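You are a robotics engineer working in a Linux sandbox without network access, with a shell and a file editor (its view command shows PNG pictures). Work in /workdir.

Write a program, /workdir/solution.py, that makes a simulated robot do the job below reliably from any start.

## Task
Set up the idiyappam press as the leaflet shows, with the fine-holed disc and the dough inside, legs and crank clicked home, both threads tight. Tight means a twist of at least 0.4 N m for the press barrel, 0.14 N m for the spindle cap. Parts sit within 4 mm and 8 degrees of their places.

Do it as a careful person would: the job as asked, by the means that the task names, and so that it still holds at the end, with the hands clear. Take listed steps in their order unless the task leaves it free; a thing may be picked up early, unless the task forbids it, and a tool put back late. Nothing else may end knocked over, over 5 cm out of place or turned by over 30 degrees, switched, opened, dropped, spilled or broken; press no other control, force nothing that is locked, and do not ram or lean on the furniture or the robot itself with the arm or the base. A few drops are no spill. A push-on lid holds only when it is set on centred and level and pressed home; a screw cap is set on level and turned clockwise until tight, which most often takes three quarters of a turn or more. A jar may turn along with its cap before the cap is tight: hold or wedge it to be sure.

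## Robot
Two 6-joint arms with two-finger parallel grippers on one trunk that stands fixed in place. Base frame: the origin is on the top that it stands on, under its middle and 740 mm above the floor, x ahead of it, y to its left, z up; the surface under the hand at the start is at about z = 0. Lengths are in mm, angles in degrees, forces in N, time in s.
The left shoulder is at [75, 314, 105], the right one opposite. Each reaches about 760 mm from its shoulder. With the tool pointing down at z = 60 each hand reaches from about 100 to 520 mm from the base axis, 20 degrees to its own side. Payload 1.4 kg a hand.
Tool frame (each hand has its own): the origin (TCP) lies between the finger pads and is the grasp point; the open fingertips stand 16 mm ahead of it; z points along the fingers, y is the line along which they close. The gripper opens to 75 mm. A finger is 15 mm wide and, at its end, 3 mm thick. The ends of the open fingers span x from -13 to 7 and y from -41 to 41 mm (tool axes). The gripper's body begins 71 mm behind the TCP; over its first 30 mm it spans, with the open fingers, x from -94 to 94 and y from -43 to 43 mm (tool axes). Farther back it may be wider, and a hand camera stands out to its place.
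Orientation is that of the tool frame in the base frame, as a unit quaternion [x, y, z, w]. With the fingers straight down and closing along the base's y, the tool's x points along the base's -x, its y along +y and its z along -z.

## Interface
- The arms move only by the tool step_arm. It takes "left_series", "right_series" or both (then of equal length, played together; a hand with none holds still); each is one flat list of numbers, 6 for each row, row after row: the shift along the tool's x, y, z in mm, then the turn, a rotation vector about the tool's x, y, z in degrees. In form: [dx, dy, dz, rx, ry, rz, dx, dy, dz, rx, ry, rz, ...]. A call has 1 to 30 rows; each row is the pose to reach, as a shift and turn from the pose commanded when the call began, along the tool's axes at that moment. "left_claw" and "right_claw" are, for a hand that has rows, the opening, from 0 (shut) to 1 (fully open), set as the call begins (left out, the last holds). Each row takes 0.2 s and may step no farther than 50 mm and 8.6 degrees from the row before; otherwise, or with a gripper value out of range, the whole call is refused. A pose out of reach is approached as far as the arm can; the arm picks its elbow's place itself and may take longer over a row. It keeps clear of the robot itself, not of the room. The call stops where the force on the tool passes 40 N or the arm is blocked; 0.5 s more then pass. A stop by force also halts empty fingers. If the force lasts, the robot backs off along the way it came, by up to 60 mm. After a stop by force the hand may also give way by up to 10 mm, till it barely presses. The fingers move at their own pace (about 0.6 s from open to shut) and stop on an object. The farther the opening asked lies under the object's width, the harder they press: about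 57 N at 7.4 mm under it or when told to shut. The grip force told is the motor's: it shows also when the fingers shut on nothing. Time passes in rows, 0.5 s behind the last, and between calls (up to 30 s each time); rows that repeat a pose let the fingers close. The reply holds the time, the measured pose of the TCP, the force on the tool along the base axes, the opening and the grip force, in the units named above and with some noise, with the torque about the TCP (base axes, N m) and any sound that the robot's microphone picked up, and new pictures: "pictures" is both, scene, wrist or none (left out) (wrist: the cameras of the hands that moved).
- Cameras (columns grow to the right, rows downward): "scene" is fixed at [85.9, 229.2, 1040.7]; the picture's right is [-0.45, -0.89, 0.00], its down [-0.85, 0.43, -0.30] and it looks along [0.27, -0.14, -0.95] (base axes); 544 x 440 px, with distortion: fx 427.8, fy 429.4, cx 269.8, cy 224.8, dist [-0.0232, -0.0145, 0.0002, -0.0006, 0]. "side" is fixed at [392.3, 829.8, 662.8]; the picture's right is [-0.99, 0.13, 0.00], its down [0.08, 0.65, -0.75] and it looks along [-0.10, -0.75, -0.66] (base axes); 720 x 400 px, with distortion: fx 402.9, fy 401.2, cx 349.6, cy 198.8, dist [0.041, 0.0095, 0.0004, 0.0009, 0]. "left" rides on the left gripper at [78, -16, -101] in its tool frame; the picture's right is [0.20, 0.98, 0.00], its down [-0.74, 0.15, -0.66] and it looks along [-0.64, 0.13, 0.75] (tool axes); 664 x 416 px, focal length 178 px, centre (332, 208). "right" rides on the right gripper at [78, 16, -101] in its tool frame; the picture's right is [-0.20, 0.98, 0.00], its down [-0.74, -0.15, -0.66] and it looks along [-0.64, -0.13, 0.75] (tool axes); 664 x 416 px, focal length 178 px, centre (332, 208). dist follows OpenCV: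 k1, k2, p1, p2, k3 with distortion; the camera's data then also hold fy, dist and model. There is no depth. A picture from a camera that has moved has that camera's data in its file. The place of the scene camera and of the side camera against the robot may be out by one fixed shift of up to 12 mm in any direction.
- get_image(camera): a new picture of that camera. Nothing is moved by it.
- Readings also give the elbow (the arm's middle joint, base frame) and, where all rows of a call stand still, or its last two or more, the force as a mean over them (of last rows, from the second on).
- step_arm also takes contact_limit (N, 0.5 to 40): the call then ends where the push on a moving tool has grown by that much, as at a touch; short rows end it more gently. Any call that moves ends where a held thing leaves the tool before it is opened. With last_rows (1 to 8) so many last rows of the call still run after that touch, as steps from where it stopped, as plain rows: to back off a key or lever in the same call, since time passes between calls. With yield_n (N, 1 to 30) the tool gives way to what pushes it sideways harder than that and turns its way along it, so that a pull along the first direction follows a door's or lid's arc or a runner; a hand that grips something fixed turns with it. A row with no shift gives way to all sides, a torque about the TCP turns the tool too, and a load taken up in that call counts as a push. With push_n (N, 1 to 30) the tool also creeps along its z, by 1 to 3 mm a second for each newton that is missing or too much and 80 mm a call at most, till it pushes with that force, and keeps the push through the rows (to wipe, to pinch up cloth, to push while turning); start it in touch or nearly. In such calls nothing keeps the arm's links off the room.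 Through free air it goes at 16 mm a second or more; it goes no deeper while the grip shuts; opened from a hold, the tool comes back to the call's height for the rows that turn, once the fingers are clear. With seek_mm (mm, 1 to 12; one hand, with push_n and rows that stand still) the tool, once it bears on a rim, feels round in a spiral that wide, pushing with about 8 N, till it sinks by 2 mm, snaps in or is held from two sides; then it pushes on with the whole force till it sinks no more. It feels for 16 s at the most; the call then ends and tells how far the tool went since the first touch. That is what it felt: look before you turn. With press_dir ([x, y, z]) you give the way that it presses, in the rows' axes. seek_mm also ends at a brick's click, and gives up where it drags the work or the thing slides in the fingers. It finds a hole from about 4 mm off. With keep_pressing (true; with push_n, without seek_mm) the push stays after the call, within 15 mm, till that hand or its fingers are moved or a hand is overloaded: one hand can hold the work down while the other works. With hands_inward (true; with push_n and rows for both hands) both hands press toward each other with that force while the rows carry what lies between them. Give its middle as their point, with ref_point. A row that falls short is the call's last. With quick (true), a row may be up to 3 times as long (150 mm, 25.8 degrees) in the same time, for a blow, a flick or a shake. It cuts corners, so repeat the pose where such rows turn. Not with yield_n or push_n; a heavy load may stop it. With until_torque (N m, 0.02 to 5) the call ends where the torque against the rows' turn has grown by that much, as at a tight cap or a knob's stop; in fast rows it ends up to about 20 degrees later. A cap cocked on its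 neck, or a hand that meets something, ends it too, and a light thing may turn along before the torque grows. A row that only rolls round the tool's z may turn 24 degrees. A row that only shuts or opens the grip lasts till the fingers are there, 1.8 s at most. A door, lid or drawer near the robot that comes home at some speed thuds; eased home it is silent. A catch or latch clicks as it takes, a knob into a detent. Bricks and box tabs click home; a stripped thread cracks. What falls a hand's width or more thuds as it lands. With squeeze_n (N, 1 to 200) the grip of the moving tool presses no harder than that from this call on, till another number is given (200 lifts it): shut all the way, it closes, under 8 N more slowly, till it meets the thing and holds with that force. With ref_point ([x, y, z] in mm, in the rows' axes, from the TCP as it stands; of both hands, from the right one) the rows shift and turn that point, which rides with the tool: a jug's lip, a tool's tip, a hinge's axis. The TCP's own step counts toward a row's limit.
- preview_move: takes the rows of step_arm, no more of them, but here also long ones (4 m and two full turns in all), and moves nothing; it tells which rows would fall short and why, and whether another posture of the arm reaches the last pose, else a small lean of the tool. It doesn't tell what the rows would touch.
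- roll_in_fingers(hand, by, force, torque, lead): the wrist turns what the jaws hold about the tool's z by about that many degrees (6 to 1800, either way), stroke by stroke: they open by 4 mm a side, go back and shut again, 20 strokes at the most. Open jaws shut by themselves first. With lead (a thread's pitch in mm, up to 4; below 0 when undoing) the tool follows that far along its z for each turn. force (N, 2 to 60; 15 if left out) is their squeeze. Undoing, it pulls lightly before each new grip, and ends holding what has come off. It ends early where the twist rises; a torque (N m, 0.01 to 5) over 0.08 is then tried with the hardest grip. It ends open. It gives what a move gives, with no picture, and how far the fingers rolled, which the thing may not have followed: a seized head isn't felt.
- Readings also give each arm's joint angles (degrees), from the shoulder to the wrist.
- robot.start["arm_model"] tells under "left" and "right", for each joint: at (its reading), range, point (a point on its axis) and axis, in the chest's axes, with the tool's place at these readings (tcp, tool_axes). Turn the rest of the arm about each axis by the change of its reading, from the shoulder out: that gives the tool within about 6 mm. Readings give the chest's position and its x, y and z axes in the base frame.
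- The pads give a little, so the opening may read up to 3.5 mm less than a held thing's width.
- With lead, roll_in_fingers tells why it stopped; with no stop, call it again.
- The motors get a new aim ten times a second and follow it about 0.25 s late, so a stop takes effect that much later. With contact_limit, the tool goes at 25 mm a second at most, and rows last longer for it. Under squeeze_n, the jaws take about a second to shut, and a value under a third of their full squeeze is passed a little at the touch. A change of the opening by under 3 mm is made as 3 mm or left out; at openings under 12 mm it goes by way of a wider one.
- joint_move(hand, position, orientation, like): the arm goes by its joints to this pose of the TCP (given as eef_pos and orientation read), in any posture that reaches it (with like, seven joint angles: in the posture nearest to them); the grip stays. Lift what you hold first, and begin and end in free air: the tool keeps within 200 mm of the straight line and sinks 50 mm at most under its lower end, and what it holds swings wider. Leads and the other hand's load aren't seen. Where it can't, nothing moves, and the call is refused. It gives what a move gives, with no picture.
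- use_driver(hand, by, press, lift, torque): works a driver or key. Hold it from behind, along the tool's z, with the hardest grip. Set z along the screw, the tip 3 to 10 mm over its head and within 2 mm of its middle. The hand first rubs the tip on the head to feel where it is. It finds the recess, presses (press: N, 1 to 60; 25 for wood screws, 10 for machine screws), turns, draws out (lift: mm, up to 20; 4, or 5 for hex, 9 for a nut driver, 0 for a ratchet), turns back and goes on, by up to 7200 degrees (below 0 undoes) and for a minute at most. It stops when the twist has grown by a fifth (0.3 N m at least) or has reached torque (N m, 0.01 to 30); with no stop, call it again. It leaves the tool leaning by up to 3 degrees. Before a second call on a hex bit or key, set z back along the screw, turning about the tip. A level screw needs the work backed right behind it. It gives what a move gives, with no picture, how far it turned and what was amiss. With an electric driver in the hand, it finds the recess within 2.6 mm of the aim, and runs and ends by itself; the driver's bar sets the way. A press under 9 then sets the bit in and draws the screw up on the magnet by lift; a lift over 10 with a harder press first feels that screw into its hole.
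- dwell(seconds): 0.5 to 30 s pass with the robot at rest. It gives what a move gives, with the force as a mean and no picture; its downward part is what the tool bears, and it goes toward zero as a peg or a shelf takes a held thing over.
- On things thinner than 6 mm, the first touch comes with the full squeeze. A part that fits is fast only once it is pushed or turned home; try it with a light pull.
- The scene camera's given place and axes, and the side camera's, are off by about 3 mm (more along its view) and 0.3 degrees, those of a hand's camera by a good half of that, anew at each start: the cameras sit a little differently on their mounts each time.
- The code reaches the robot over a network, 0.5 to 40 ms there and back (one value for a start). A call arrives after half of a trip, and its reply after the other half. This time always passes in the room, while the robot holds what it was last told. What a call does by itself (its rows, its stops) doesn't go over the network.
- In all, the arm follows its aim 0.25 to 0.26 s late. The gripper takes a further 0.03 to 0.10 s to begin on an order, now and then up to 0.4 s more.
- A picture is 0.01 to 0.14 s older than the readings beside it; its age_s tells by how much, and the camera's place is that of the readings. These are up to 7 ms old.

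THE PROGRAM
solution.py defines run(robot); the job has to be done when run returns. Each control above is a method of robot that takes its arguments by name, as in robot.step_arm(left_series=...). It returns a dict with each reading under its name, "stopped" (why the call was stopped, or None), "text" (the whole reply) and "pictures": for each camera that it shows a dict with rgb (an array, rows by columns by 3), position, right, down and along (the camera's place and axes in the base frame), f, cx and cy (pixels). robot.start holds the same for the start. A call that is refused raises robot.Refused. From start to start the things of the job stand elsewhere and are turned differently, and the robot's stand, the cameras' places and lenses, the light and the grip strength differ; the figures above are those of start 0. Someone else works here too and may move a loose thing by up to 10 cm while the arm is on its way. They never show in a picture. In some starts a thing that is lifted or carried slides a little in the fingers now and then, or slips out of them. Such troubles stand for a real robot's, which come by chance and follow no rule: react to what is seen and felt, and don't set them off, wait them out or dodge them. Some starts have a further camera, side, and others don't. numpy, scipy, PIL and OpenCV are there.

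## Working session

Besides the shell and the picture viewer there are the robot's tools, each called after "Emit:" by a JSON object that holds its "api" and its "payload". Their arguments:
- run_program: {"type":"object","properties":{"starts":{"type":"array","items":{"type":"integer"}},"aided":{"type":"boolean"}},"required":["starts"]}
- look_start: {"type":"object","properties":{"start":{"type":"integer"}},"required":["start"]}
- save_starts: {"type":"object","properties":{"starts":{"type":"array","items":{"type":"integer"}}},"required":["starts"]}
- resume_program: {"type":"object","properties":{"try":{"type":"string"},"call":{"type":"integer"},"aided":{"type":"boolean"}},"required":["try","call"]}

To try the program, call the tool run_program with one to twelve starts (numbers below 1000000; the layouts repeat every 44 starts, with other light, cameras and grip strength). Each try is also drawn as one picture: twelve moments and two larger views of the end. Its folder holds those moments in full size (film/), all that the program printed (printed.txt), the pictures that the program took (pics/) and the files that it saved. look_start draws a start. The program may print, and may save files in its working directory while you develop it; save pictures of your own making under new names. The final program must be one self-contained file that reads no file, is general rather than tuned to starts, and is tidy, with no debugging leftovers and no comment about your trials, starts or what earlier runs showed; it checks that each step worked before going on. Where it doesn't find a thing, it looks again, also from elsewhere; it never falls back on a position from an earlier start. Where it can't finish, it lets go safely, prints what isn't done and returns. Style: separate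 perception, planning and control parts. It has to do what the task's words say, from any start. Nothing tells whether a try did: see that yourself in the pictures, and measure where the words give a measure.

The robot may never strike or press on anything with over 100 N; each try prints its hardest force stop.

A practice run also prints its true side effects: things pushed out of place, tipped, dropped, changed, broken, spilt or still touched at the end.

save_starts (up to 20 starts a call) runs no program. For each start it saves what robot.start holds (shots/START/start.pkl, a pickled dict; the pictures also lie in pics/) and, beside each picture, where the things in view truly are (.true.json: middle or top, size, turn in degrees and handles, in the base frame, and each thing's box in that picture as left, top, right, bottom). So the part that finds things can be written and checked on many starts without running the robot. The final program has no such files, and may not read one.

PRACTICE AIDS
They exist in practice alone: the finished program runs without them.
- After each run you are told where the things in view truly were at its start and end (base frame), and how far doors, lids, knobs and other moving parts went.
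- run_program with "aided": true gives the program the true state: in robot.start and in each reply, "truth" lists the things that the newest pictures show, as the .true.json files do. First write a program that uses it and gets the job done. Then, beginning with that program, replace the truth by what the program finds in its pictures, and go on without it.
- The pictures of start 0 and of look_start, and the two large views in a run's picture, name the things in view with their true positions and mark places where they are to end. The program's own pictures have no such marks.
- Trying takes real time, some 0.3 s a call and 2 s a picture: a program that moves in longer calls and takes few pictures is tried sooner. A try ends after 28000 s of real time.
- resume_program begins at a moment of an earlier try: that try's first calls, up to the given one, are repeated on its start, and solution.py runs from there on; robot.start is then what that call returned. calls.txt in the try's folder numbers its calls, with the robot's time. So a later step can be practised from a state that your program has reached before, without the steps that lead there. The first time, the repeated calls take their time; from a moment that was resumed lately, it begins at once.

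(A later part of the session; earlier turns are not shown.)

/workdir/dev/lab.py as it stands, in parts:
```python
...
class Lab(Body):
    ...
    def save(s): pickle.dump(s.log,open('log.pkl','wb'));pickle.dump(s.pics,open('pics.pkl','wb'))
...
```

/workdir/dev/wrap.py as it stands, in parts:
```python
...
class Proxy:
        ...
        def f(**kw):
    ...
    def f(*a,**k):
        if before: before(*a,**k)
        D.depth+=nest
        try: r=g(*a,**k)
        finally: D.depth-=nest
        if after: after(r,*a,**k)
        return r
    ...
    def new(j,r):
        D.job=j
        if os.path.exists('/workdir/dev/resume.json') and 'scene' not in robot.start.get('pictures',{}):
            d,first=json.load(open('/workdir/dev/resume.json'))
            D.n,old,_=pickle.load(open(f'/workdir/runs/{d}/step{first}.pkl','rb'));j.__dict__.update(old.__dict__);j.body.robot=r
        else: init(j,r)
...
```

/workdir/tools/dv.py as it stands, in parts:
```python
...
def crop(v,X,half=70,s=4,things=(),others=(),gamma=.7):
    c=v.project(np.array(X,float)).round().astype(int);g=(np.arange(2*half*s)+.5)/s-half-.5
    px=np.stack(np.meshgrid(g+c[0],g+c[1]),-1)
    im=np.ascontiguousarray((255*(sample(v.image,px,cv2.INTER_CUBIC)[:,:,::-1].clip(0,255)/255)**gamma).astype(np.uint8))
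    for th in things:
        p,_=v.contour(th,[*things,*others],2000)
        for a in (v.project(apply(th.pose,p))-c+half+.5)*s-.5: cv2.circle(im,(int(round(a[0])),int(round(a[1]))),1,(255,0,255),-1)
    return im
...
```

Emit:
{"api": "run_program", "payload": {"starts": [176,223,226,227,233,236,238,239], "aided": true}}

```text
start 176: the program ran to its end; ended at 1242 s after 720 calls; force stops 0; side effects: none; picture: runs/033_start176/film.png
truly, at the start (base frame, mm): round press board middle [360.0, 74.0, 10.0], turned -86.0 degrees; noodle dish middle [302.0, 459.0, 14.0], turned -96.0 degrees; three-cornered bracket middle [291.0, 306.0, 15.0], turned -96.0 degrees; fine-holed disc middle [254.0, -168.0, 16.0], turned -98.0 degrees; rice dough roll middle [355.0, -92.0, 31.0], turned -98.0 degrees; brass piston middle [339.0, -169.0, 16.0], turned -98.0 degrees; press leg middle [441.0, 464.0, 54.0], turned -96.0 degrees; press leg middle [435.0, 410.0, 54.0], turned -96.0 degrees; press leg middle [430.0, 355.0, 54.0], turned -96.0 degrees; press barrel middle [436.0, -128.0, 44.0], turned -98.0 degrees; spindle cap middle [420.0, -241.0, 39.0], turned -98.0 degrees; press crank middle [325.0, -275.0, 23.0], turned -98.0 degrees; dark tray middle [340.0, -199.0, 7.0], turned -98.0 degrees; slotted disc middle [243.0, -247.0, 16.0], turned -98.0 degrees; dark tray middle [333.0, 370.0, 10.0], turned -96.0 degrees; star-holed disc middle [264.0, -88.0, 16.0], turned -98.0 degrees
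truly, at the end (base frame, mm): round press board middle [360.0, 78.0, 10.0], turned -92.0 degrees; noodle dish middle [360.0, 78.0, 30.0], turned -155.0 degrees; three-cornered bracket middle [375.0, 78.0, 101.0], turned -92.0 degrees; fine-holed disc middle [360.0, 79.0, 97.0], turned -104.0 degrees; rice dough roll middle [361.0, 79.0, 126.0], turned -97.0 degrees; brass piston middle [359.0, 79.0, 165.0], turned -60.0 degrees; press leg middle [331.0, 132.0, 54.0], turned -159.0 degrees; press leg middle [327.0, 25.0, 54.0], turned -164.0 degrees; press leg middle [422.0, 76.0, 54.0], turned -142.0 degrees; press barrel middle [357.0, 57.0, 139.0], turned -96.0 degrees; spindle cap middle [359.0, 78.0, 204.0], turned -55.0 degrees; press crank middle [359.0, 51.0, 246.0], turned -90.0 degrees; slotted disc middle [243.0, -247.0, 16.0], turned -98.0 degrees; dark tray middle [333.0, 370.0, 10.0], turned -96.0 degrees
Setback (set in the crank): the crank is not where it was
The press is set up.

start 223: the program ran to its end; ended at 1108 s after 661 calls; force stops 0; side effects: none; picture: runs/033_start223/film.png
truly, at the start (base frame, mm): round press board middle [344.0, -40.0, 10.0], turned -92.0 degrees; noodle dish middle [324.0, 313.0, 14.0], turned -92.0 degrees; three-cornered bracket middle [325.0, 160.0, 15.0], turned -92.0 degrees; fine-holed disc middle [228.0, -287.0, 16.0], turned -87.0 degrees; rice dough roll middle [313.0, -195.0, 31.0], turned -87.0 degrees; brass piston middle [312.0, -273.0, 16.0], turned -87.0 degrees; press leg middle [462.0, 329.0, 54.0], turned -92.0 degrees; press leg middle [460.0, 274.0, 54.0], turned -92.0 degrees; press leg middle [459.0, 219.0, 54.0], turned -92.0 degrees; press barrel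 middle [399.0, -215.0, 44.0], turned -87.0 degrees; spindle cap middle [405.0, -328.0, 39.0], turned -87.0 degrees; press crank middle [318.0, -380.0, 23.0], turned -87.0 degrees; dark tray middle [361.0, 227.0, 10.0], turned -92.0 degrees; dark tray middle [319.0, -303.0, 7.0], turned -87.0 degrees; slotted disc middle [232.0, -367.0, 16.0], turned -87.0 degrees; star-holed disc middle [224.0, -207.0, 16.0], turned -87.0 degrees
truly, at the end (base frame, mm): round press board middle [343.0, -40.0, 10.0], turned -96.0 degrees; noodle dish middle [344.0, -41.0, 30.0], turned -120.0 degrees; three-cornered bracket middle [358.0, -42.0, 101.0], turned -97.0 degrees; fine-holed disc middle [343.0, -40.0, 97.0], turned -7.0 degrees; rice dough roll middle [344.0, -40.0, 126.0], turned -73.0 degrees; brass piston middle [343.0, -41.0, 165.0], turned -66.0 degrees; press leg middle [317.0, 16.0, 54.0], turned -149.0 degrees; press leg middle [306.0, -91.0, 54.0], turned -150.0 degrees; press leg middle [404.0, -47.0, 54.0], turned -129.0 degrees; press barrel middle [340.0, -61.0, 139.0], turned -99.0 degrees; spindle cap middle [343.0, -40.0, 204.0], turned -39.0 degrees; press crank middle [366.0, -55.0, 246.0], turned -32.0 degrees; slotted disc middle [232.0, -367.0, 16.0], turned -87.0 degrees; dark tray middle [319.0, -303.0, 7.0], turned -87.0 degrees; star-holed disc middle [224.0, -207.0, 16.0], turned -87.0 degrees
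SLID? 413 dough [-3.4 -0.7 -4.9] 12
SLID? 416 dough [-6.6 -0.2 -3.2] 6
SLID? 422 dough [-9.2 -0.7 -5.7] 12
SLID? 425 dough [-10.7   0.4  -5.2] 10
The press is set up.

start 226: the program ran to its end; ended at 1055 s after 641 calls; force stops 0; side effects: none; picture: runs/033_start226/film.png
truly, at the start (base frame, mm): round press board middle [271.0, 129.0, 10.0], turned -90.0 degrees; noodle dish middle [230.0, 497.0, 14.0], turned -86.0 degrees; three-cornered bracket middle [245.0, 345.0, 15.0], turned -86.0 degrees; fine-holed disc middle [200.0, -143.0, 16.0], turned -81.0 degrees; rice dough roll middle [275.0, -41.0, 31.0], turned -81.0 degrees; brass piston middle [282.0, -119.0, 16.0], turned -81.0 degrees; press leg middle [366.0, 526.0, 54.0], turned -86.0 degrees; press leg middle [370.0, 471.0, 54.0], turned -86.0 degrees; press leg middle [373.0, 416.0, 54.0], turned -86.0 degrees; press barrel middle [363.0, -52.0, 44.0], turned -81.0 degrees; spindle cap middle [381.0, -164.0, 39.0], turned -81.0 degrees; press crank middle [299.0, -225.0, 23.0], turned -81.0 degrees; dark tray middle [275.0, 415.0, 10.0], turned -86.0 degrees; dark tray middle [292.0, -148.0, 7.0], turned -81.0 degrees; slotted disc middle [212.0, -222.0, 16.0], turned -81.0 degrees; star-holed disc middle [187.0, -64.0, 16.0], turned -81.0 degrees
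truly, at the end (base frame, mm): round press board middle [271.0, 132.0, 10.0], turned -94.0 degrees; noodle dish middle [271.0, 133.0, 30.0], turned -164.0 degrees; three-cornered bracket middle [286.0, 131.0, 101.0], turned -95.0 degrees; fine-holed disc middle [271.0, 132.0, 97.0], turned -98.0 degrees; rice dough roll middle [271.0, 131.0, 126.0], turned -79.0 degrees; brass piston middle [271.0, 132.0, 165.0], turned -59.0 degrees; press leg middle [333.0, 128.0, 54.0], turned -159.0 degrees; press leg middle [236.0, 81.0, 54.0], turned -170.0 degrees; press leg middle [244.0, 188.0, 54.0], turned -144.0 degrees; press barrel middle [268.0, 111.0, 139.0], turned -98.0 degrees; spindle cap middle [271.0, 132.0, 204.0], turned -40.0 degrees; press crank middle [269.0, 105.0, 246.0], turned -94.0 degrees; dark tray middle [275.0, 415.0, 10.0], turned -86.0 degrees; slotted disc middle [213.0, -222.0, 16.0], turned -81.0 degrees
The press is set up.

start 227: the program ran to its end; ended at 1044 s after 638 calls; force stops 0; side effects: none; picture: runs/033_start227/film.png
truly, at the start (base frame, mm): round press board middle [357.0, 170.0, 10.0], turned -90.0 degrees; noodle dish middle [287.0, 530.0, 14.0], turned -81.0 degrees; three-cornered bracket middle [317.0, 380.0, 15.0], turned -81.0 degrees; fine-holed disc middle [263.0, -79.0, 16.0], turned -94.0 degrees; rice dough roll middle [359.0, 2.0, 31.0], turned -94.0 degrees; brass piston middle [349.0, -75.0, 16.0], turned -94.0 degrees; press leg middle [420.0, 572.0, 54.0], turned -81.0 degrees; press leg middle [429.0, 518.0, 54.0], turned -81.0 degrees; press leg middle [438.0, 463.0, 54.0], turned -81.0 degrees; press barrel middle [442.0, -28.0, 44.0], turned -94.0 degrees; spindle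 cap middle [434.0, -142.0, 39.0], turned -94.0 degrees; press crank middle [341.0, -182.0, 23.0], turned -94.0 degrees; slotted disc middle [257.0, -159.0, 16.0], turned -94.0 degrees; dark tray middle [351.0, -106.0, 7.0], turned -94.0 degrees; dark tray middle [340.0, 452.0, 10.0], turned -81.0 degrees; star-holed disc middle [269.0, 1.0, 16.0], turned -94.0 degrees
truly, at the end (base frame, mm): round press board middle [356.0, 171.0, 10.0], turned -94.0 degrees; noodle dish middle [358.0, 172.0, 30.0], turned -152.0 degrees; three-cornered bracket middle [371.0, 170.0, 101.0], turned -95.0 degrees; fine-holed disc middle [356.0, 171.0, 97.0], turned -105.0 degrees; rice dough roll middle [357.0, 172.0, 126.0], turned -70.0 degrees; brass piston middle [356.0, 171.0, 165.0], turned -69.0 degrees; press leg middle [418.0, 167.0, 54.0], turned -126.0 degrees; press leg middle [329.0, 227.0, 54.0], turned -132.0 degrees; press leg middle [321.0, 120.0, 54.0], turned -142.0 degrees; press barrel middle [353.0, 150.0, 139.0], turned -98.0 degrees; spindle cap middle [356.0, 171.0, 204.0], turned -84.0 degrees; press crank middle [354.0, 144.0, 246.0], turned -94.0 degrees; dark tray middle [340.0, 452.0, 10.0], turned -81.0 degrees
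The press is set up.

start 233: the program ran to its end; ended at 1266 s after 742 calls; force stops 0; side effects: none; picture: runs/033_start233/film.png
truly, at the start (base frame, mm): round press board middle [309.0, -125.0, 10.0], turned -88.0 degrees; noodle dish middle [314.0, 216.0, 14.0], turned -90.0 degrees; three-cornered bracket middle [320.0, 63.0, 15.0], turned -90.0 degrees; fine-holed disc middle [235.0, -384.0, 16.0], turned -89.0 degrees; rice dough roll middle [323.0, -294.0, 31.0], turned -89.0 degrees; brass piston middle [320.0, -372.0, 16.0], turned -89.0 degrees; press leg middle [452.0, 236.0, 54.0], turned -90.0 degrees; press leg middle [452.0, 181.0, 54.0], turned -90.0 degrees; press leg middle [452.0, 126.0, 54.0], turned -90.0 degrees; press barrel middle [408.0, -316.0, 44.0], turned -89.0 degrees; spindle cap middle [411.0, -430.0, 39.0], turned -89.0 degrees; press crank middle [322.0, -479.0, 23.0], turned -89.0 degrees; dark tray middle [325.0, -402.0, 7.0], turned -89.0 degrees; star-holed disc middle [233.0, -304.0, 16.0], turned -89.0 degrees; dark tray middle [354.0, 131.0, 10.0], turned -90.0 degrees; slotted disc middle [237.0, -464.0, 16.0], turned -89.0 degrees
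truly, at the end (base frame, mm): round press board middle [309.0, -127.0, 10.0], turned -95.0 degrees; noodle dish middle [309.0, -128.0, 30.0], turned -65.0 degrees; three-cornered bracket middle [325.0, -129.0, 101.0], turned -96.0 degrees; fine-holed disc middle [310.0, -127.0, 97.0], turned -52.0 degrees; rice dough roll middle [309.0, -128.0, 126.0], turned -62.0 degrees; brass piston middle [310.0, -127.0, 165.0], turned -24.0 degrees; press leg middle [274.0, -178.0, 54.0], turned -152.0 degrees; press leg middle [371.0, -133.0, 54.0], turned -135.0 degrees; press leg middle [283.0, -71.0, 54.0], turned -134.0 degrees; press barrel middle [307.0, -148.0, 139.0], turned -98.0 degrees; spindle cap middle [310.0, -127.0, 204.0], turned -33.0 degrees; press crank middle [307.0, -155.0, 246.0], turned -95.0 degrees; slotted disc middle [237.0, -464.0, 16.0], turned -89.0 degrees; dark tray middle [325.0, -402.0, 7.0], turned -89.0 degrees; star-holed disc middle [233.0, -304.0, 16.0], turned -89.0 degrees
Setback (set in leg 1): the fingers do not hold the leg
Setback (set in the bracket): stopped in row 5 (right hand): the held thing left the tool; the commanded pose is now the measured one
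The press is set up.

start 236: the program ran to its end; ended at 1176 s after 681 calls; force stops 0; side effects: none; picture: runs/033_start236/film.png
truly, at the start (base frame, mm): round press board middle [311.0, -115.0, 10.0], turned -97.0 degrees; noodle dish middle [285.0, 264.0, 14.0], turned -97.0 degrees; three-cornered bracket middle [272.0, 112.0, 15.0], turned -97.0 degrees; fine-holed disc middle [259.0, -377.0, 16.0], turned -94.0 degrees; rice dough roll middle [354.0, -294.0, 31.0], turned -94.0 degrees; brass piston middle [345.0, -372.0, 16.0], turned -94.0 degrees; press leg middle [424.0, 267.0, 54.0], turned -97.0 degrees; press leg middle [417.0, 213.0, 54.0], turned -97.0 degrees; press leg middle [411.0, 158.0, 54.0], turned -97.0 degrees; press barrel middle [438.0, -324.0, 44.0], turned -94.0 degrees; spindle cap middle [431.0, -437.0, 39.0], turned -94.0 degrees; press crank middle [338.0, -479.0, 23.0], turned -94.0 degrees; dark tray middle [348.0, -402.0, 7.0], turned -94.0 degrees; star-holed disc middle [264.0, -297.0, 16.0], turned -94.0 degrees; dark tray middle [314.0, 175.0, 10.0], turned -97.0 degrees; slotted disc middle [254.0, -456.0, 16.0], turned -94.0 degrees
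truly, at the end (base frame, mm): round press board middle [312.0, -117.0, 10.0], turned -99.0 degrees; noodle dish middle [310.0, -116.0, 30.0], turned 165.0 degrees; three-cornered bracket middle [328.0, -119.0, 101.0], turned -99.0 degrees; fine-holed disc middle [312.0, -117.0, 97.0], turned -37.0 degrees; rice dough roll middle [313.0, -116.0, 126.0], turned -44.0 degrees; brass piston middle [313.0, -116.0, 165.0], turned -58.0 degrees; press leg middle [273.0, -165.0, 54.0], turned -160.0 degrees; press leg middle [290.0, -59.0, 54.0], turned -144.0 degrees; press leg middle [373.0, -127.0, 54.0], turned -131.0 degrees; press barrel middle [308.0, -137.0, 139.0], turned -103.0 degrees; spindle cap middle [312.0, -117.0, 204.0], turned -37.0 degrees; press crank middle [337.0, -129.0, 246.0], turned -28.0 degrees; slotted disc middle [254.0, -456.0, 16.0], turned -94.0 degrees; dark tray middle [348.0, -402.0, 7.0], turned -94.0 degrees; star-holed disc middle [264.0, -297.0, 16.0], turned -94.0 degrees
Setback (set in the dough): the dough is not where it was
The press is set up.

start 238: the program ran to its end; ended at 1964 s after 1187 calls; force stops 0; side effects: none; picture: runs/033_start238/film.png
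truly, at the start (base frame, mm): round press board middle [354.0, 161.0, 10.0], turned -76.0 degrees; noodle dish middle [300.0, 550.0, 14.0], turned -100.0 degrees; three-cornered bracket middle [279.0, 399.0, 15.0], turned -100.0 degrees; fine-holed disc middle [268.0, -96.0, 16.0], turned -91.0 degrees; rice dough roll middle [358.0, -9.0, 31.0], turned -91.0 degrees; brass piston middle [353.0, -87.0, 16.0], turned -91.0 degrees; press leg middle [440.0, 546.0, 54.0], turned -100.0 degrees; press leg middle [430.0, 492.0, 54.0], turned -100.0 degrees; press leg middle [420.0, 437.0, 54.0], turned -100.0 degrees; press barrel middle [443.0, -34.0, 44.0], turned -91.0 degrees; spindle cap middle [442.0, -148.0, 39.0], turned -91.0 degrees; press crank middle [352.0, -194.0, 23.0], turned -91.0 degrees; slotted disc middle [267.0, -176.0, 16.0], turned -91.0 degrees; dark tray middle [357.0, -117.0, 7.0], turned -91.0 degrees; dark tray middle [325.0, 460.0, 10.0], turned -100.0 degrees; star-holed disc middle [268.0, -16.0, 16.0], turned -91.0 degrees
truly, at the end (base frame, mm): round press board middle [353.0, 160.0, 10.0], turned -80.0 degrees; noodle dish middle [354.0, 161.0, 30.0], turned -160.0 degrees; three-cornered bracket middle [347.0, 146.0, 101.0], turned 160.0 degrees; fine-holed disc middle [353.0, 160.0, 97.0], turned -104.0 degrees; rice dough roll middle [354.0, 161.0, 126.0], turned -69.0 degrees; brass piston middle [352.0, 161.0, 165.0], turned -68.0 degrees; press leg middle [314.0, 208.0, 54.0], turned -157.0 degrees; press leg middle [332.0, 102.0, 54.0], turned -152.0 degrees; press leg middle [414.0, 171.0, 54.0], turned -129.0 degrees; press barrel middle [355.0, 140.0, 139.0], turned -83.0 degrees; spindle cap middle [353.0, 161.0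, 204.0], turned -81.0 degrees; press crank middle [358.0, 134.0, 246.0], turned -80.0 degrees; dark tray middle [325.0, 460.0, 10.0], turned -100.0 degrees
Setback (set in the disc): the disc does not show in its place
TIPPED 231 fine-holed disc [354.0, 163.0, 105.0] 32
Setback (set in the disc): the disc is not to be found
TIPPED 267 fine-holed disc [354.0, 163.0, 105.0] 32
Setback (set in the barrel): the barrel does not go in
TIPPED 375 fine-holed disc [354.0, 163.0, 105.0] 27
Setback (set in the barrel): the barrel does not go in
TIPPED 487 fine-holed disc [354.0, 163.0, 105.0] 26
Setback (set in the barrel): the barrel does not go in
TIPPED 604 fine-holed disc [354.0, 162.0, 104.0] 19
Setback (set in the barrel): the barrel does not go in
TIPPED 709 fine-holed disc [354.0, 162.0, 104.0] 19
Setback (set in the piston): the piston is not where it was
The press is set up.

start 239: the program ran to its end; ended at 1098 s after 657 calls; force stops 0; side effects: none; picture: runs/033_start239/film.png
truly, at the start (base frame, mm): round press board middle [354.0, 89.0, 10.0], turned -88.0 degrees; noodle dish middle [268.0, 453.0, 14.0], turned -98.0 degrees; three-cornered bracket middle [253.0, 300.0, 15.0], turned -98.0 degrees; fine-holed disc middle [251.0, -175.0, 16.0], turned -102.0 degrees; rice dough roll middle [357.0, -107.0, 31.0], turned -102.0 degrees; brass piston middle [336.0, -182.0, 16.0], turned -102.0 degrees; press leg middle [407.0, 454.0, 54.0], turned -98.0 degrees; press leg middle [400.0, 399.0, 54.0], turned -98.0 degrees; press leg middle [392.0, 345.0, 54.0], turned -98.0 degrees; press barrel middle [435.0, -148.0, 44.0], turned -102.0 degrees; spindle cap middle [412.0, -259.0, 39.0], turned -102.0 degrees; press crank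 middle [314.0, -287.0, 23.0], turned -102.0 degrees; dark tray middle [296.0, 363.0, 10.0], turned -98.0 degrees; dark tray middle [335.0, -213.0, 7.0], turned -102.0 degrees; slotted disc middle [235.0, -253.0, 16.0], turned -102.0 degrees; star-holed disc middle [267.0, -97.0, 16.0], turned -102.0 degrees
truly, at the end (base frame, mm): round press board middle [352.0, 90.0, 10.0], turned -93.0 degrees; noodle dish middle [351.0, 92.0, 30.0], turned -159.0 degrees; three-cornered bracket middle [367.0, 89.0, 101.0], turned -93.0 degrees; fine-holed disc middle [352.0, 90.0, 97.0], turned -103.0 degrees; rice dough roll middle [351.0, 91.0, 126.0], turned -80.0 degrees; brass piston middle [352.0, 89.0, 165.0], turned -79.0 degrees; press leg middle [324.0, 145.0, 54.0], turned -157.0 degrees; press leg middle [319.0, 37.0, 54.0], turned -163.0 degrees; press leg middle [414.0, 87.0, 54.0], turned -140.0 degrees; press barrel middle [349.0, 69.0, 139.0], turned -97.0 degrees; spindle cap middle [352.0, 90.0, 204.0], turned -56.0 degrees; press crank middle [351.0, 63.0, 246.0], turned -92.0 degrees; dark tray middle [296.0, 363.0, 10.0], turned -98.0 degrees; slotted disc middle [235.0, -253.0, 16.0], turned -102.0 degrees
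SLID? 433 piston [-0.3  0.7 -5.4] 0
SLID? 436 piston [ 0.1  0.1 -5.2] 0
SLID? 643 crank [-3.7 -0.4 -3.8] 11
The press is set up.
```

```bash
cd /workdir; grep -n "STEP 5" runs/033_start238/out.txt | head -1; awk '/STEP 5/{f=1} f{print; n++} n>42{exit}' runs/033_start238/out.txt | cut -c1-230; grep -h "TIGHT" runs/033_*/out.txt | head
```

```text
198: 181  === STEP 5 disc clock 294.3 cpu 71.57
 181  === STEP 5 disc clock 294.3 cpu 71.57
 182  travel left [275.3 -96.1  60.5] -16 4 gap 61.7
 184  sight_part 0.86 disc@[275.4 -96.1  13.9] err[ 7.4 -0.1 -0.1] yaw0.0 tilt 0.0/0 trim [ 1.1  0.4 -0.4  0.8 -1.1 -0.4]
 185  approach z 37.41 miss [ 1.5 -1.  -2.8] [-0.4  0.2  0.1] F [ 0.8 -1.9  2.1] gap 61.7
 186  approach z 25.41 miss [-0.2  0.4 -2.1] [ 0.   0.3 -0. ] F [ 2.9 -2.9 -1. ] gap 61.7
 187  sight_part 0.83 disc@[275.6 -96.   13.6] err[ 7.6 -0.  -0.4] yaw0.0 tilt 0.0/0 trim [-0.3  0.9 -1.5  0.4 -1.7 -1. ]
 188  approach z 20.15 miss [ 1.  -0.7  0.9] [-0.3 -0.   0. ] F [  4.7 -10.7   0.4] gap 61.7
 189  approach z 15.15 miss [ 0.8 -0.  -1.6] [ 0.1 -0.1 -0.1] F [-0.6  2.2  1.2] gap 61.7
 190  fingers 0 -> 45.9
 192  travel left [362.7 161.7 128.5] -25 4 gap 45.9
 193  sight_held 0.79 [ 0.3  0.  -0.3] [-0.2  0.2 -0. ] 0.8 [ 0.4  0.  -0.5] [-0.1  0.3 -0.2]
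 193  sight_press 0.56 board@[361.5 161.2  -0. ] err[ 7.5  0.2 -0. ] yaw0.8 tilt 0.0/0 | bracket@[361.9 161.8  90. ] err[ 7.9 -0.2 -0. ] yaw0.1 tilt 0.0/0 trim [-1.3  0.  -0.5 -0.1 -0.5 -1.3]
 193  TRUE-taken [-1.   0.7  0.7] tilt 1 0.84 TRUE-grip [-1.3  0.5  1.1] 0.61
 194  approach z 126.0 miss [-0.  -0.8 -1.2] [ 0.1 -0.2  0.1] F [ 1.8 -1.3  0.4] gap 45.9
 195  approach z 121.0 miss [ 0.4  0.8 -1. ] [ 0.2 -0.   0.4] F [-3.2  0.5  0. ] gap 45.9
 196  sight_held 0.74 [ 0.3  0.  -0.3] [-0.1  0.2 -0. ] 0.75 [ 0.7 -0.1 -0.8] [-0.2 -0.2 -0.2]
 196  sight_press 0.52 board@[361.6 161.2  -0. ] err[ 7.6  0.2 -0. ] yaw0.7 tilt 0.0/0 | bracket@[362.  161.8  90. ] err[ 8.  -0.1 -0. ] yaw0.1 tilt 0.0/0 trim [-0.9  0.3 -1.   0.2 -0.5 -1.1]
 196  TRUE-taken [-0.8  0.2  0.6] tilt 0 0.42 TRUE-grip [-1.1  0.1  0.9] 0.29
 197  approach z 118.0 miss [0.3 0.8 2.1] [ 0.3 -0.1  0.3] F [2.7 0.9 3.5] gap 45.9
 198  press 0.0 hd -24.23 lag 0.12 miss [ 0.4  0.5 -0.1] z 119.91 F [ 2.3 -1.3  1.3] M 0.01 gap 45.9
 199  fingers 58 -> 57.7
 201  sight_press 0.42 board@[361.3 160.8  -0. ] err[ 7.3 -0.2 -0. ] yaw0.6 tilt 0.0/0 | bracket@[361.7 161.4  90. ] err[ 8.4  1.5 -0. ] yaw0.9 tilt 0.0/0 trim [-1.9  0.1 -0.4  0.  -1.1 -0.9]
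 201  sight_fitted 0.37 disc@[360.  161.4  95.3] err[ 6.  -1.6  5.3] yaw-0.0 tilt 0.9/32 off [-1.6  0.   0.3]
 201  !!! SETBACK the disc does not show in its place
 203  travel left [109.6 559.9 235. ] 78 25 gap 57.7
 203  LOOK AGAIN 6
 204  travel left [237.1 530.3 165. ] -18 28 gap 74.7
 206  travel left [306.1 430.  165. ] 28 28 gap 74.7
 208  travel left [414.3 124.7 165. ] -85 24 gap 74.7
 210  travel left [300.  173.9 165. ] 34 16 gap 74.7
 212  travel left [241.7 -53.4 165. ] -63 28 gap 74.7
 214  travel left [ 228.1 -101.6  165. ] -10 30 gap 74.7
 216  travel left [109.6 559.9 235. ] 78 25 gap 74.7
 217  travel right [ 376.5 -291.5  165. ] 70 28 gap 75.0
 219  travel right [ 351.4 -194.5  165. ] 20 8 gap 75.0
 221  travel right [ 209.1 -151.2  165. ] 45 28 gap 75.0
 223  travel right [240.8  45.4 165. ] 62 28 gap 75.0
 225  travel right [300.5 155.6 165. ] 62 30 gap 75.0
 228  travel right [233.6 -33.5 165. ] -11 28 gap 75.0
 230  travel right [ 109.8 -557.   232.1] -76 24 gap 75.0
 231  stock cpu 96.4 missing {'disc': 1}
 231  NEW board@[361.4 160.7  -0. ] err[ 7.4 -0.3 -0. ] yaw0.6 tilt 0.0/0
 231  TIPPED fine-holed disc [354.0, 163.0, 105.0] 32 [90.0, 119.0]
```

```bash
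cd /workdir; grep -h '"disc": Handling' tmp/src_0*/s20_models.py; grep -c "disc does not show" runs/0[23]*/out.txt | grep -v ":0"; grep -h "TIPPED fine" runs/0[23]*/out.txt | awk '{print $4,$5,$6,$7}' | awk '$3+0>85' | sort | uniq -c | head; for d in runs/03[23]_*; do awk '/STEP 5 disc/{f=1} /STEP 6/{f=0} f&&/approach z 118/{a=$0} f&&/press 0.0/{p=$0} f&&/TRUE-taken/{t=$0} f&&/fingers 58/{sub(/.*miss/,"",a);sub(/.* z /,"",p);sub(/.*TRUE-grip/,"",t);print substr(a,1,62),"|",substr(p,1,6),"|",t}' $d/out.txt; done
```

```text
    "disc": Handling(6.5, 45.6, 62, 58, 0.05, 111, 113, 95),
    "disc": Handling(6.5, 45.6, 62, 58, 0.05, 111, 113, 95),
    "disc": Handling(6.5, 45.6, 62, 58, 0.05, 111, 113, 95),
    "disc": Handling(1.5, 45.6, 62, 58, 0.05, 116, 118, 95),
runs/033_start238/out.txt:1
      2 disc [354.0, 162.0, 104.0]
      4 disc [354.0, 163.0, 105.0]
 [-0.4 -0.  -1.5] [-0.3  0.3 -0.3] F [-3.2 -0.6 -0.2] gap 45.8 | 116.53 |  [-1.1  0.2  0.7] 0.14
 [-0.3  0.7  1. ] [ 0.2 -0.  -0.2] F [0.1 0.5 1.5] gap 45.8 | 118.63 |  [-1.3 -1.1  1.2] 0.23
 [0.2 0.9 0.1] [-0.1  0.1 -0.2] F [-2.1  0.   0.2] gap 45.8 | 118.1  |  [-1.4  0.5  1. ] 0.25
 [-0.6 -0.4  0.2] [ 0.3  0.2 -0.2] F [-1.1  0.9  0.1] gap 45.9 | 118.38 |  [-1.3 -0.7  1.2] 0.28
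 [0.1 0.6 0.2] [-0.1  0.3  0.7] F [ 3.1 -2.9  0.1] gap 45.8 | 117.21 |  [ 0.   0.8 -0.9] 0.4
 [-1.2  0.3  2.2] [-0.3 -0.1  0.1] F [-3.1 -3.3 -1.6] gap 45.9 | 120.31 |  [-1.5  0.5 -0.3] 0.29
 [-0.1  0.2  0.3] [0.2 0.  0.2] F [ 0.3 -0.7  2.9] gap 45.8 | 118.21 |  [-0.5  0.6  0.1] 0.19
 [-0.3 -0.1  1.3] [ 0.4 -0.   0.1] F [-1.1 -0.1  1.8] gap 45.9 | 119.18 |  [-0.2 -0.9 -1.3] 0.36
 [ 0.3 -0.3 -0.2] [ 0.1  0.5 -0.1] F [-2.   0.2  0.5] gap 45.9 | 118.05 |  [-0.8 -0.5  0.8] 0.4
 [-0.2 -1.  -0.2] [-0.3  0.4  0. ] F [-3.1 -1.5 -2.3] gap 46.0 | 117.88 |  [-0.4  0.1  0.6] 0.31
 [0.3 0.8 2.1] [ 0.3 -0.1  0.3] F [2.7 0.9 3.5] gap 45.9 | 119.91 |  [-1.1  0.1  0.9] 0.29
 [-1.1 -0.2  1.8] [-0.  -0.2  0.1] F [ 3.2 -2.3  1.7] gap 46.0 | 119.7  |  [-0.7  0.2  0.1] 0.26
```

```bash
cd /workdir; ls runs/033_start238/pics | sed -n 1,400p | grep -E "^(19[0-9]|20[0-2]|2[34][0-9])" | tr '\n' ' '; ls runs/033_start238/pics | head -3
```

```text
191_left.json 191_left.png 198_left.json 198_left.png 201_left.json 201_left.png 231_left.json 231_left.png 236_left.json 236_left.png 238_left.json 238_left.png 240_left.json 240_left.png 242_left.json 242_left.png 244_left.json 244_left.png 247_left.json 247_left.png 000_left.json
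000_left.png
000_right.json
```

```bash
cd /workdir; awk '/STEP 6/{f=1} /STEP 7/{f=0} f' runs/033_start238/out.txt | grep -E "press [0-9]|SETBACK|TIPPED|STEP" | cut -c1-120 | awk 'NR<22 || NR>100' | head -60; grep -n "sight_fitted" runs/033_start238/out.txt | sed -n 6,12p | cut -c1-150
```

```text
 269  === STEP 6 barrel clock 497.0 cpu 122.96
 281  sight_press 0.62 board@[361.2 161.   -0. ] err[ 7.2 -0.  -0. ] yaw0.6 tilt 0.0/0 | disc@[359.4 161.   95. ] err[ 5
 284  sight_press 0.62 board@[361.2 160.9  -0. ] err[ 7.2 -0.1 -0. ] yaw0.6 tilt 0.0/0 | disc@[359.4 160.9  95. ] err[ 5
 286  press 3 hd -13.0 lag -0.25 miss [-2.4 -0.   2. ] z 117.37 F [-1.7  0.  -1.4] M 0.0 gap 47.4
 287  press 6 hd -13.0 lag -0.4 miss [-2.2  0.1  1.3] z 116.74 F [-2.7 -0.1  1.8] M 0.04 gap 47.4
 289  sight_press 0.61 board@[361.2 161.   -0. ] err[ 7.2 -0.  -0. ] yaw0.7 tilt 0.0/0 | disc@[359.4 161.   95. ] err[ 5
 292  sight_press 0.6 board@[361.2 161.   -0. ] err[ 7.2 -0.  -0. ] yaw0.6 tilt 0.0/0 | disc@[359.4 161.   95. ] err[ 5.
 294  press 3 hd -13.05 lag -0.32 miss [-1.6 -1.3  1.7] z 117.41 F [-2.2  0.6 -0.7] M -0.02 gap 47.4
 295  press 6 hd -13.05 lag -0.27 miss [-2.2 -2.   1.3] z 117.01 F [-1.6  0.8  0.4] M -0.05 gap 47.4
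 297  sight_press 0.6 board@[361.3 161.   -0. ] err[ 7.3 -0.  -0. ] yaw0.6 tilt 0.0/0 | disc@[359.5 161.   95. ] err[ 5.
 300  sight_press 0.62 board@[361.2 161.   -0. ] err[ 7.2  0.  -0. ] yaw0.6 tilt 0.0/0 | disc@[359.4 161.   95. ] err[ 5
 302  press 3 hd -12.98 lag 0.17 miss [-0.7 -0.3  2.2] z 117.74 F [-3.1  0.6 -2.4] M 0.02 gap 47.4
 303  press 6 hd -12.98 lag 0.12 miss [-0.7 -0.3  1.7] z 117.26 F [-2.   1.6 -0.5] M 0.0 gap 47.4
 305  sight_press 0.62 board@[361.3 161.   -0. ] err[ 7.3 -0.  -0. ] yaw0.6 tilt 0.0/0 | disc@[359.5 161.   95. ] err[ 5
 308  sight_press 0.61 board@[361.2 161.   -0. ] err[ 7.2 -0.  -0. ] yaw0.6 tilt 0.0/0 | disc@[359.4 161.   95. ] err[ 5
 310  press 3 hd -12.49 lag -0.24 miss [ 0.9 -1.1  1.9] z 117.19 F [-0.9  1.7 -1.6] M -0.06 gap 47.4
 311  press 6 hd -12.49 lag -0.24 miss [ 0.8 -1.3  1.6] z 116.91 F [1.4 0.8 4.3] M -0.07 gap 47.4
 313  sight_press 0.61 board@[361.2 161.   -0. ] err[ 7.2 -0.  -0. ] yaw0.6 tilt 0.0/0 | disc@[359.4 161.   95. ] err[ 5
 316  sight_press 0.61 board@[361.2 161.   -0. ] err[ 7.2 -0.  -0. ] yaw0.6 tilt 0.0/0 | disc@[359.4 161.   95. ] err[ 5
 319  press 3 hd -12.91 lag -0.59 miss [-0.9  1.1  1.8] z 112.25 F [-2.7  1.8 -2.4] M -0.08 gap 47.4
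 320  press 6 hd -12.91 lag -0.5 miss [-1.   1.4  0.8] z 111.22 F [-0.8  1.3  1.7] M -0.05 gap 47.4
 648  press 6 hd -15.98 lag -0.18 miss [-1.5 -1.3  1.8] z 112.86 F [-1.8  0.4  2.6] M 0.0 gap 46.8
 650  sight_press 0.54 board@[361.4 160.9  -0. ] err[ 7.4 -0.1 -0. ] yaw0.5 tilt 0.0/0 | disc@[359.6 160.9  95. ] err[ 5
 653  sight_press 0.55 board@[361.4 160.9  -0. ] err[ 7.4 -0.1 -0. ] yaw0.6 tilt 0.0/0 | disc@[359.6 160.9  95. ] err[ 5
 656  press 3 hd -17.23 lag -0.5 miss [-0.6 -0.   2.1] z 113.11 F [-1.9  0.4 -0.4] M 0.02 gap 46.8
 657  press 6 hd -17.23 lag -0.49 miss [-0.6  0.   1.8] z 112.8 F [-2.9  1.1  1.2] M -0.02 gap 46.8
 659  sight_press 0.53 board@[361.4 160.9  -0. ] err[ 7.4 -0.1 -0. ] yaw0.6 tilt 0.0/0 | disc@[359.6 160.9  95. ] err[ 5
 662  sight_press 0.58 board@[361.4 160.9  -0. ] err[ 7.4 -0.1 -0. ] yaw0.6 tilt 0.0/0 | disc@[359.6 160.9  95. ] err[ 5
 665  press 3 hd -17.34 lag -0.01 miss [-1.3 -2.3  2. ] z 112.9 F [-3.   0.5 -0.7] M 0.02 gap 46.8
 666  press 6 hd -17.34 lag -0.08 miss [-1.3 -2.7  1.7] z 112.53 F [-2.3  1.   1.7] M -0.01 gap 46.8
 667  !!! SETBACK the barrel does not go in
 682  press 0.0 hd -38.2 lag -0.15 miss [-1.3 -1.5 -0.5] z 4.25 F [-6.5  5.4 -5.2] M -0.04 gap 46.8
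 709  TIPPED fine-holed disc [354.0, 162.0, 104.0] 19 [94.0, 115.0]
 709  === STEP 6 barrel clock 1137.1 cpu 203.55
 722  sight_press 0.53 board@[361.6 160.8  -0. ] err[ 7.6 -0.2 -0. ] yaw0.6 tilt 0.0/0 | disc@[359.8 160.8  95. ] err[ 5
 725  sight_press 0.54 board@[361.6 160.8  -0. ] err[ 7.6 -0.2 -0. ] yaw0.6 tilt 0.0/0 | disc@[359.8 160.8  95. ] err[ 5
 727  press 3 hd -18.3 lag 0.26 miss [-1.3 -0.   2. ] z 113.78 F [-2.1  1.4 -2.3] M -0.03 gap 46.8
 728  press 6 hd -18.3 lag -0.08 miss [-1.5 -0.2  1.7] z 113.53 F [-1.6 -0.5  1. ] M 0.03 gap 46.8
 730  sight_press 0.56 board@[361.6 160.8  -0. ] err[ 7.6 -0.2 -0. ] yaw0.6 tilt 0.0/0 | disc@[359.8 160.8  95. ] err[ 6
 733  sight_press 0.56 board@[361.5 160.9  -0. ] err[ 7.5 -0.1 -0. ] yaw0.6 tilt 0.0/0 | disc@[359.7 160.9  95. ] err[ 6
 736  press 6 hd -18.29 lag -0.22 miss [-1.2 -1.5  0.2] z 105.23 F [ 0.5 -0.4  3.4] M -0.01 gap 46.8
 737  press 0.0 hd -18.51 lag -0.01 miss [-0.1 -0.3  0.1] z 105.33 F [ 2.   0.7 -1.3] M -0.06 gap 46.8
 740  sight_press 0.52 board@[361.6 160.9  -0. ] err[ 7.6 -0.1 -0. ] yaw0.6 tilt 0.0/0 | disc@[359.8 160.8  95. ] err[ 6
220: 201  sight_fitted 0.37 disc@[360.  161.4  95.3] err[ 6.  -1.6  5.3] yaw-0.0 tilt 0.9/32 off [-1.6  0.   0.3]
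244: 233  sight_fitted 0.38 disc@[361.7 160.7  93.4] err[ 7.7 -2.3  3.4] yaw0.0 tilt 2.1/32 off [ 0.1 -0.6 -1.6]
270: 269  sight_fitted 0.42 disc@[359.4 160.6  93.9] err[ 5.4 -2.4  3.9] yaw-0.0 tilt 0.6/32 off [-2.2 -0.6 -1.1]
272: 269  sight_fitted 0.42 disc@[359.4 160.6  93.9] err[ 5.4 -2.4  3.9] yaw-0.0 tilt 0.6/32 off [-2.2 -0.6 -1.1]
766: 740  sight_fitted 0.67 barrel@[361.1 160.5 105.4] err[7.5 0.2 0.4] yaw1.6 tilt 0.3/0 off [-0.9 -0.9  0.4]
945: 925  sight_fitted 0.31 dough@[361.6 161.4  99. ] err[ 6.6 -0.6 -0. ] yaw0.0 tilt 0.3/0 off [ 0.1 -0.2 -0. ]
994: 981  sight_fitted 0.57 piston@[362.7 161.9 151.9] err[ 9.7 -0.1 -1.1] yaw0.0 tilt 1.0/0 off [ 1.3  0.5 -1.1]
```

```bash
cd /workdir; python - <<'E'
from PIL import Image
import glob
fs=['198','201','231']+[f.split('/')[-1][:3] for f in sorted(glob.glob('runs/033_start238/pics/2[6-9]*_left.png'))][:3]
fs=sorted(glob.glob('runs/033_start238/pics/*_left.png'))
print([f.split('/')[-1] for f in fs][45:70])
ims=[Image.open(f'runs/033_start238/pics/{n}_left.png').crop((232,100,432,300)).resize((400,400),Image.LANCZOS) for n in ('198','201','231')]
o=Image.new('RGB',(1200,400))
for i,m in enumerate(ims): o.paste(m,(400*i,0))
o.save('tmp/a.png')
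E
```

```text
['161_left.png', '164_left.png', '186_left.png', '188_left.png', '191_left.png', '198_left.png', '201_left.png', '210_left.png', '213_left.png', '216_left.png', '223_left.png', '226_left.png', '231_left.png', '236_left.png', '238_left.png', '240_left.png', '242_left.png', '244_left.png', '247_left.png', '267_left.png', '271_left.png', '273_left.png', '275_left.png', '277_left.png', '280_left.png']
```

```bash
cd /workdir; export OMP_NUM_THREADS=1; cat tmp/r5.py; cat tools/dv.py | head -60; cat src/s30_vision.py | sed -n 215,328p
```

```text
import sys;sys.path.insert(0,'tools')
from dv import *
ims=[]
for a in sys.argv[1:]:
    d,n=a.split(':');n=int(n)
    v=loadview(d,n);B=v.bench
    print(a,'links',v.joints)
    ims.append(label(overlay(v,B.things),a))
sheet(ims,2)
"""dev helpers on top of core"""
import sys,pickle,json,glob,time
sys.path.insert(0,'/workdir/dev');sys.path.insert(0,'/workdir/tools')
from core import *
np.set_printoptions(precision=2,suppress=True,linewidth=200)
NAMES={'round press board':'board','noodle dish':'dish','three-cornered bracket':'bracket','rice dough roll':'dough','brass piston':'piston','press leg':'leg','press barrel':'barrel','spindle cap':'cap','press crank':'crank','dark tray':'tray','fine-holed disc':'disc','slotted disc':'disc','star-holed disc':'disc'}
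def from_truth(T):
    out=[]
    for t in T:
        if t['name'] not in NAMES: continue
        k=NAMES[t['name']];P=upright([*t['centre'][:2],t['foot_top_z'][0]],t['yaw'])
        P=P@pose([{'barrel':-21.5,'crank':-27}.get(k,0),-15.5*(k=='bracket'),0])
        th=Thing(k,P);th.name=t['name'];out.append(th)
    return out
def virtual(view,X,half=60,s=6,things=(),others=(),gamma=.7,up=UP):
    c=view.eye;X=np.array(X,float);z=X-c;D=norm(z);z=z/D
    x=np.cross(z,up);x/=norm(x);y=np.cross(z,x)
    n=int(half*s);g=(np.arange(2*n)-n)/s;u,v=np.meshgrid(g,g)
    im=sample(view.image,view.project(X+u[...,None]*x+v[...,None]*y),cv2.INTER_CUBIC)[:,:,::-1]
    im=np.ascontiguousarray((255*(im.clip(0,255)/255)**gamma).astype(np.uint8))
    for th in things:
        p,_=view.contour(th,[*things,*others],2000);w=apply(th.pose,p)-c
        for a in np.c_[w@x,w@y]/(w@z)[:,None]*D*s+n: cv2.circle(im,(int(round(a[0])),int(round(a[1]))),1 if s>3 else 0,(255,0,255),-1)
    return im
def overlay(view,things,s=1):
    im=cv2.resize(np.ascontiguousarray((255*(view.image[:,:,::-1].clip(0,255)/255)**.7).astype(np.uint8)),None,fx=s,fy=s)
    for th in things:
        p,_=view.contour(th,things,2000)
        for a in (view.project(apply(th.pose,p))+.5)*s-.5: cv2.circle(im,(int(round(a[0])),int(round(a[1]))),0,(255,0,255),-1)
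    return im
def sheet(ims,cols,f='/workdir/tmp/a.png'):
    H=max(i.shape[0] for i in ims);W=max(i.shape[1] for i in ims)
    ims=[np.pad(i,((0,H-i.shape[0]),(0,W-i.shape[1]),(0,0))) for i in ims]
    while len(ims)%cols: ims.append(ims[0]*0)
    cv2.imwrite(f,np.vstack([np.hstack(ims[r:r+cols]) for r in range(0,len(ims),cols)]))
def label(im,t): cv2.putText(im,str(t),(4,14),0,.45,(0,0,255));return im
KIN={'left':Kinematics([60,300,105]),'right':Kinematics([60,-300,105])}
def oldviews(run,lenses,tags=None):
    import kin
    log,pics=pickle.load(open(run+'/log.pkl','rb'));V=[]
    for p in pics:
        h=p['cam']
        if h not in KIN or (tags and p['tag'] not in tags): continue
        st=p['state'];K=KIN[h];T=pose(st[h+'_eef_pos'],Rotation.from_quat(st[h+'_orientation']).as_matrix())
        if h not in lenses: lenses[h]=Rig(inverse(T)@camera_pose(p),K)
        L=lenses[h];q=(K.joints(T)+kin.canon(h,st[h+'_joint angles']))/2
        drag=np.tanh((kin.ik(h,*p['cmd'][h])-q)/.15)
        v=View(p,L,q+L.bend(q,drag));v.own_hulls=gripper_hulls(np.eye(4),st[h+'_finger_gap']);v.h=h;v.tag=p['tag'];V.append(v)
    return V
def survey(s,run='020'):
    D=pickle.load(open(f'/workdir/runs/{run}_start{s}/survey.pkl','rb'));V=[];T=[];rigs={}
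    for d in D:
        if d['h']=='scene': v=View(d['pic'],Rig(camera_pose(d['pic'])))
        else:
            if d['h'] not in rigs: rigs[d['h']]=Rig(d['rig'].mount,KIN[d['h']])
            v=View(d['pic'],rigs[d['h']],d['links'],gripper_hulls(d['gap'],2))
        v.h=d['h'];v.gap=d.get('gap');V.append(v)
        for t in d['truth']:
            if not any(o['name']==t['name'] and o['centre']==t['centre'] for o in T): T.append(t)
    return V,rigs,from_truth(T)
        seen = self.inside(pixels) & (self.map("open")[v, u] > 0)
        return maps[channels, v, u] * seen / 255, seen


class Freedom:
    """How far a set of things may have moved together: spreads of shift and turn about a frame."""

    def __init__(self, things, spread, frame=None):
        self.things, self.spread = list(things), np.maximum(np.array(spread, float), 1e-3)
        self.frame = pose(self.things[0].place) if frame is None else frame
        self.value = np.zeros(6)

    def twists(self):
        return twists_about(self.frame[:3, 3], self.frame[:3, :3].T)

    def move(self, step):
        motion = self.frame @ pose(step[:3], rot(step[3:])) @ inverse(self.frame)
        for thing in self.things:
            thing.pose = motion @ thing.pose
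        self.frame = shifted(self.frame, self.frame[:3, :3] @ step[:3])
        self.value += step


def on_table(thing, shift, yaw):
    return Freedom([thing], (shift, shift, 0, 0, 0, yaw if thing.fallen or thing.shape.period else 0))


JITTER = np.array([0.10, 0.06, 0.06, 0.10, 0.10, 0.10])        # joint errors that no model explains


def fit(views, things, freedoms, reaches=(3, 2, 1.5), rigs=(), others=(), jitter=0.0):
    """Moves things and, if asked, the views and the rigs' errors till outlines lie on the edges.

    Reaches are the search ranges in pixels of the successive rounds; others only hide things.
    """
    loose = views if jitter else []
    spreads = ([free.spread for free in freedoms] + [JITTER * jitter] * len(loose)
               + [rig.spread for rig in rigs])
    bounds = np.cumsum([0] + [len(spread) for spread in spreads])
    slot = {owner: np.arange(bounds[i], bounds[i + 1])
            for i, owner in enumerate([*freedoms, *loose, *rigs])}
    prior = np.concatenate(spreads) ** -2.0
    for reach in reaches:
        pairs = [(view, thing, *view.contour(thing, [*things, *others]))
                 for view in views for thing in things]
        for _ in range(3):
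            value = np.concatenate([free.value for free in freedoms] + [view.jitter for view in loose]
                                   + [rig.errors for rig in rigs])
            matrix, gradient = np.diag(prior), -prior * value
            for view, thing, points, tangents in pairs:
                blocks = [(free, free.twists()) for free in freedoms if thing in free.things]
                blocks += [(view, -view.twists[:, :6])] * (view in loose)
                blocks += [(view.rig, -view.twists)] * (view.rig in rigs)
                if len(points) < 6 or not blocks:
                    continue
                points = apply(thing.pose, points)
                pixels, normals = view.normals(points, tangents @ thing.pose[:3, :3].T)
                offset, clear = view.nearest_edges(pixels, normals, reach)
                weight = clear / (1 + (offset / (0.35 * reach)) ** 2)
                weight *= min(1.0, 40 / len(points)) / (0.3 * reach) ** 2
                rows = view.leverage(points, normals) @ np.hstack([twists for _, twists in blocks])
                index = np.concatenate([slot[owner] for owner, _ in blocks])
                matrix[np.ix_(index, index)] += rows.T @ (rows * weight[:, None])
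                gradient[index] += rows.T @ (weight * offset)
            step = np.linalg.solve(matrix, gradient)
            for free in freedoms:
                free.move(step[slot[free]])
            for rig in rigs:
                rig.errors += step[slot[rig]]
            for view in loose:
                view.jitter += step[slot[view]]
            for view in views:
                view.update()


def best_fit(views, things, trial, options, enough=np.inf):
    """Runs a trial fit for each option, all from the same state; keeps the best, and gives its match."""
    def state():
        return [thing.pose for thing in things], [view.jitter.copy() for view in views]

    def restore(poses, jitters):
        for thing, old in zip(things, poses):
            thing.pose = old
        for view, jitter in zip(views, jitters):
            view.jitter[:] = jitter
            view.update()

    start = state()
    best = -1.0, start
    for option in options:
        restore(*start)
        best = max(best, (trial(option), state()), key=lambda entry: entry[0])
        if best[0] > enough:
            break
    restore(*best[1])
    return best[0]


def match(views, thing, others=()):
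    """How well the pictures bear a thing out, from 0 to 1: by its outline and by its colours."""
    edges, colours = [np.zeros(6)], []
    for view in views:
        points, tangents = view.contour(thing, others)
        if len(points) >= 8:
            pixels, normals = view.normals(apply(thing.pose, points), tangents @ thing.pose[:3, :3].T)
            offset, clear = view.nearest_edges(pixels, normals, 1.5)
            edges.append(clear * np.exp(-0.5 * (offset / 0.7) ** 2))
        for solid in thing.shape.solids:
            if solid.colour:
                points = apply(thing.pose, solid.surface(16))
                seen = view.visible(points, set(others) - {thing})
                colours.append(sample(view.map(solid.colour), view.project(points))[seen] / 255)
    colours = np.concatenate(colours)
    return float(np.concatenate(edges).mean() * (0.3 + 0.7 * (colours.sum() + 1) / (len(colours) + 2)))
```

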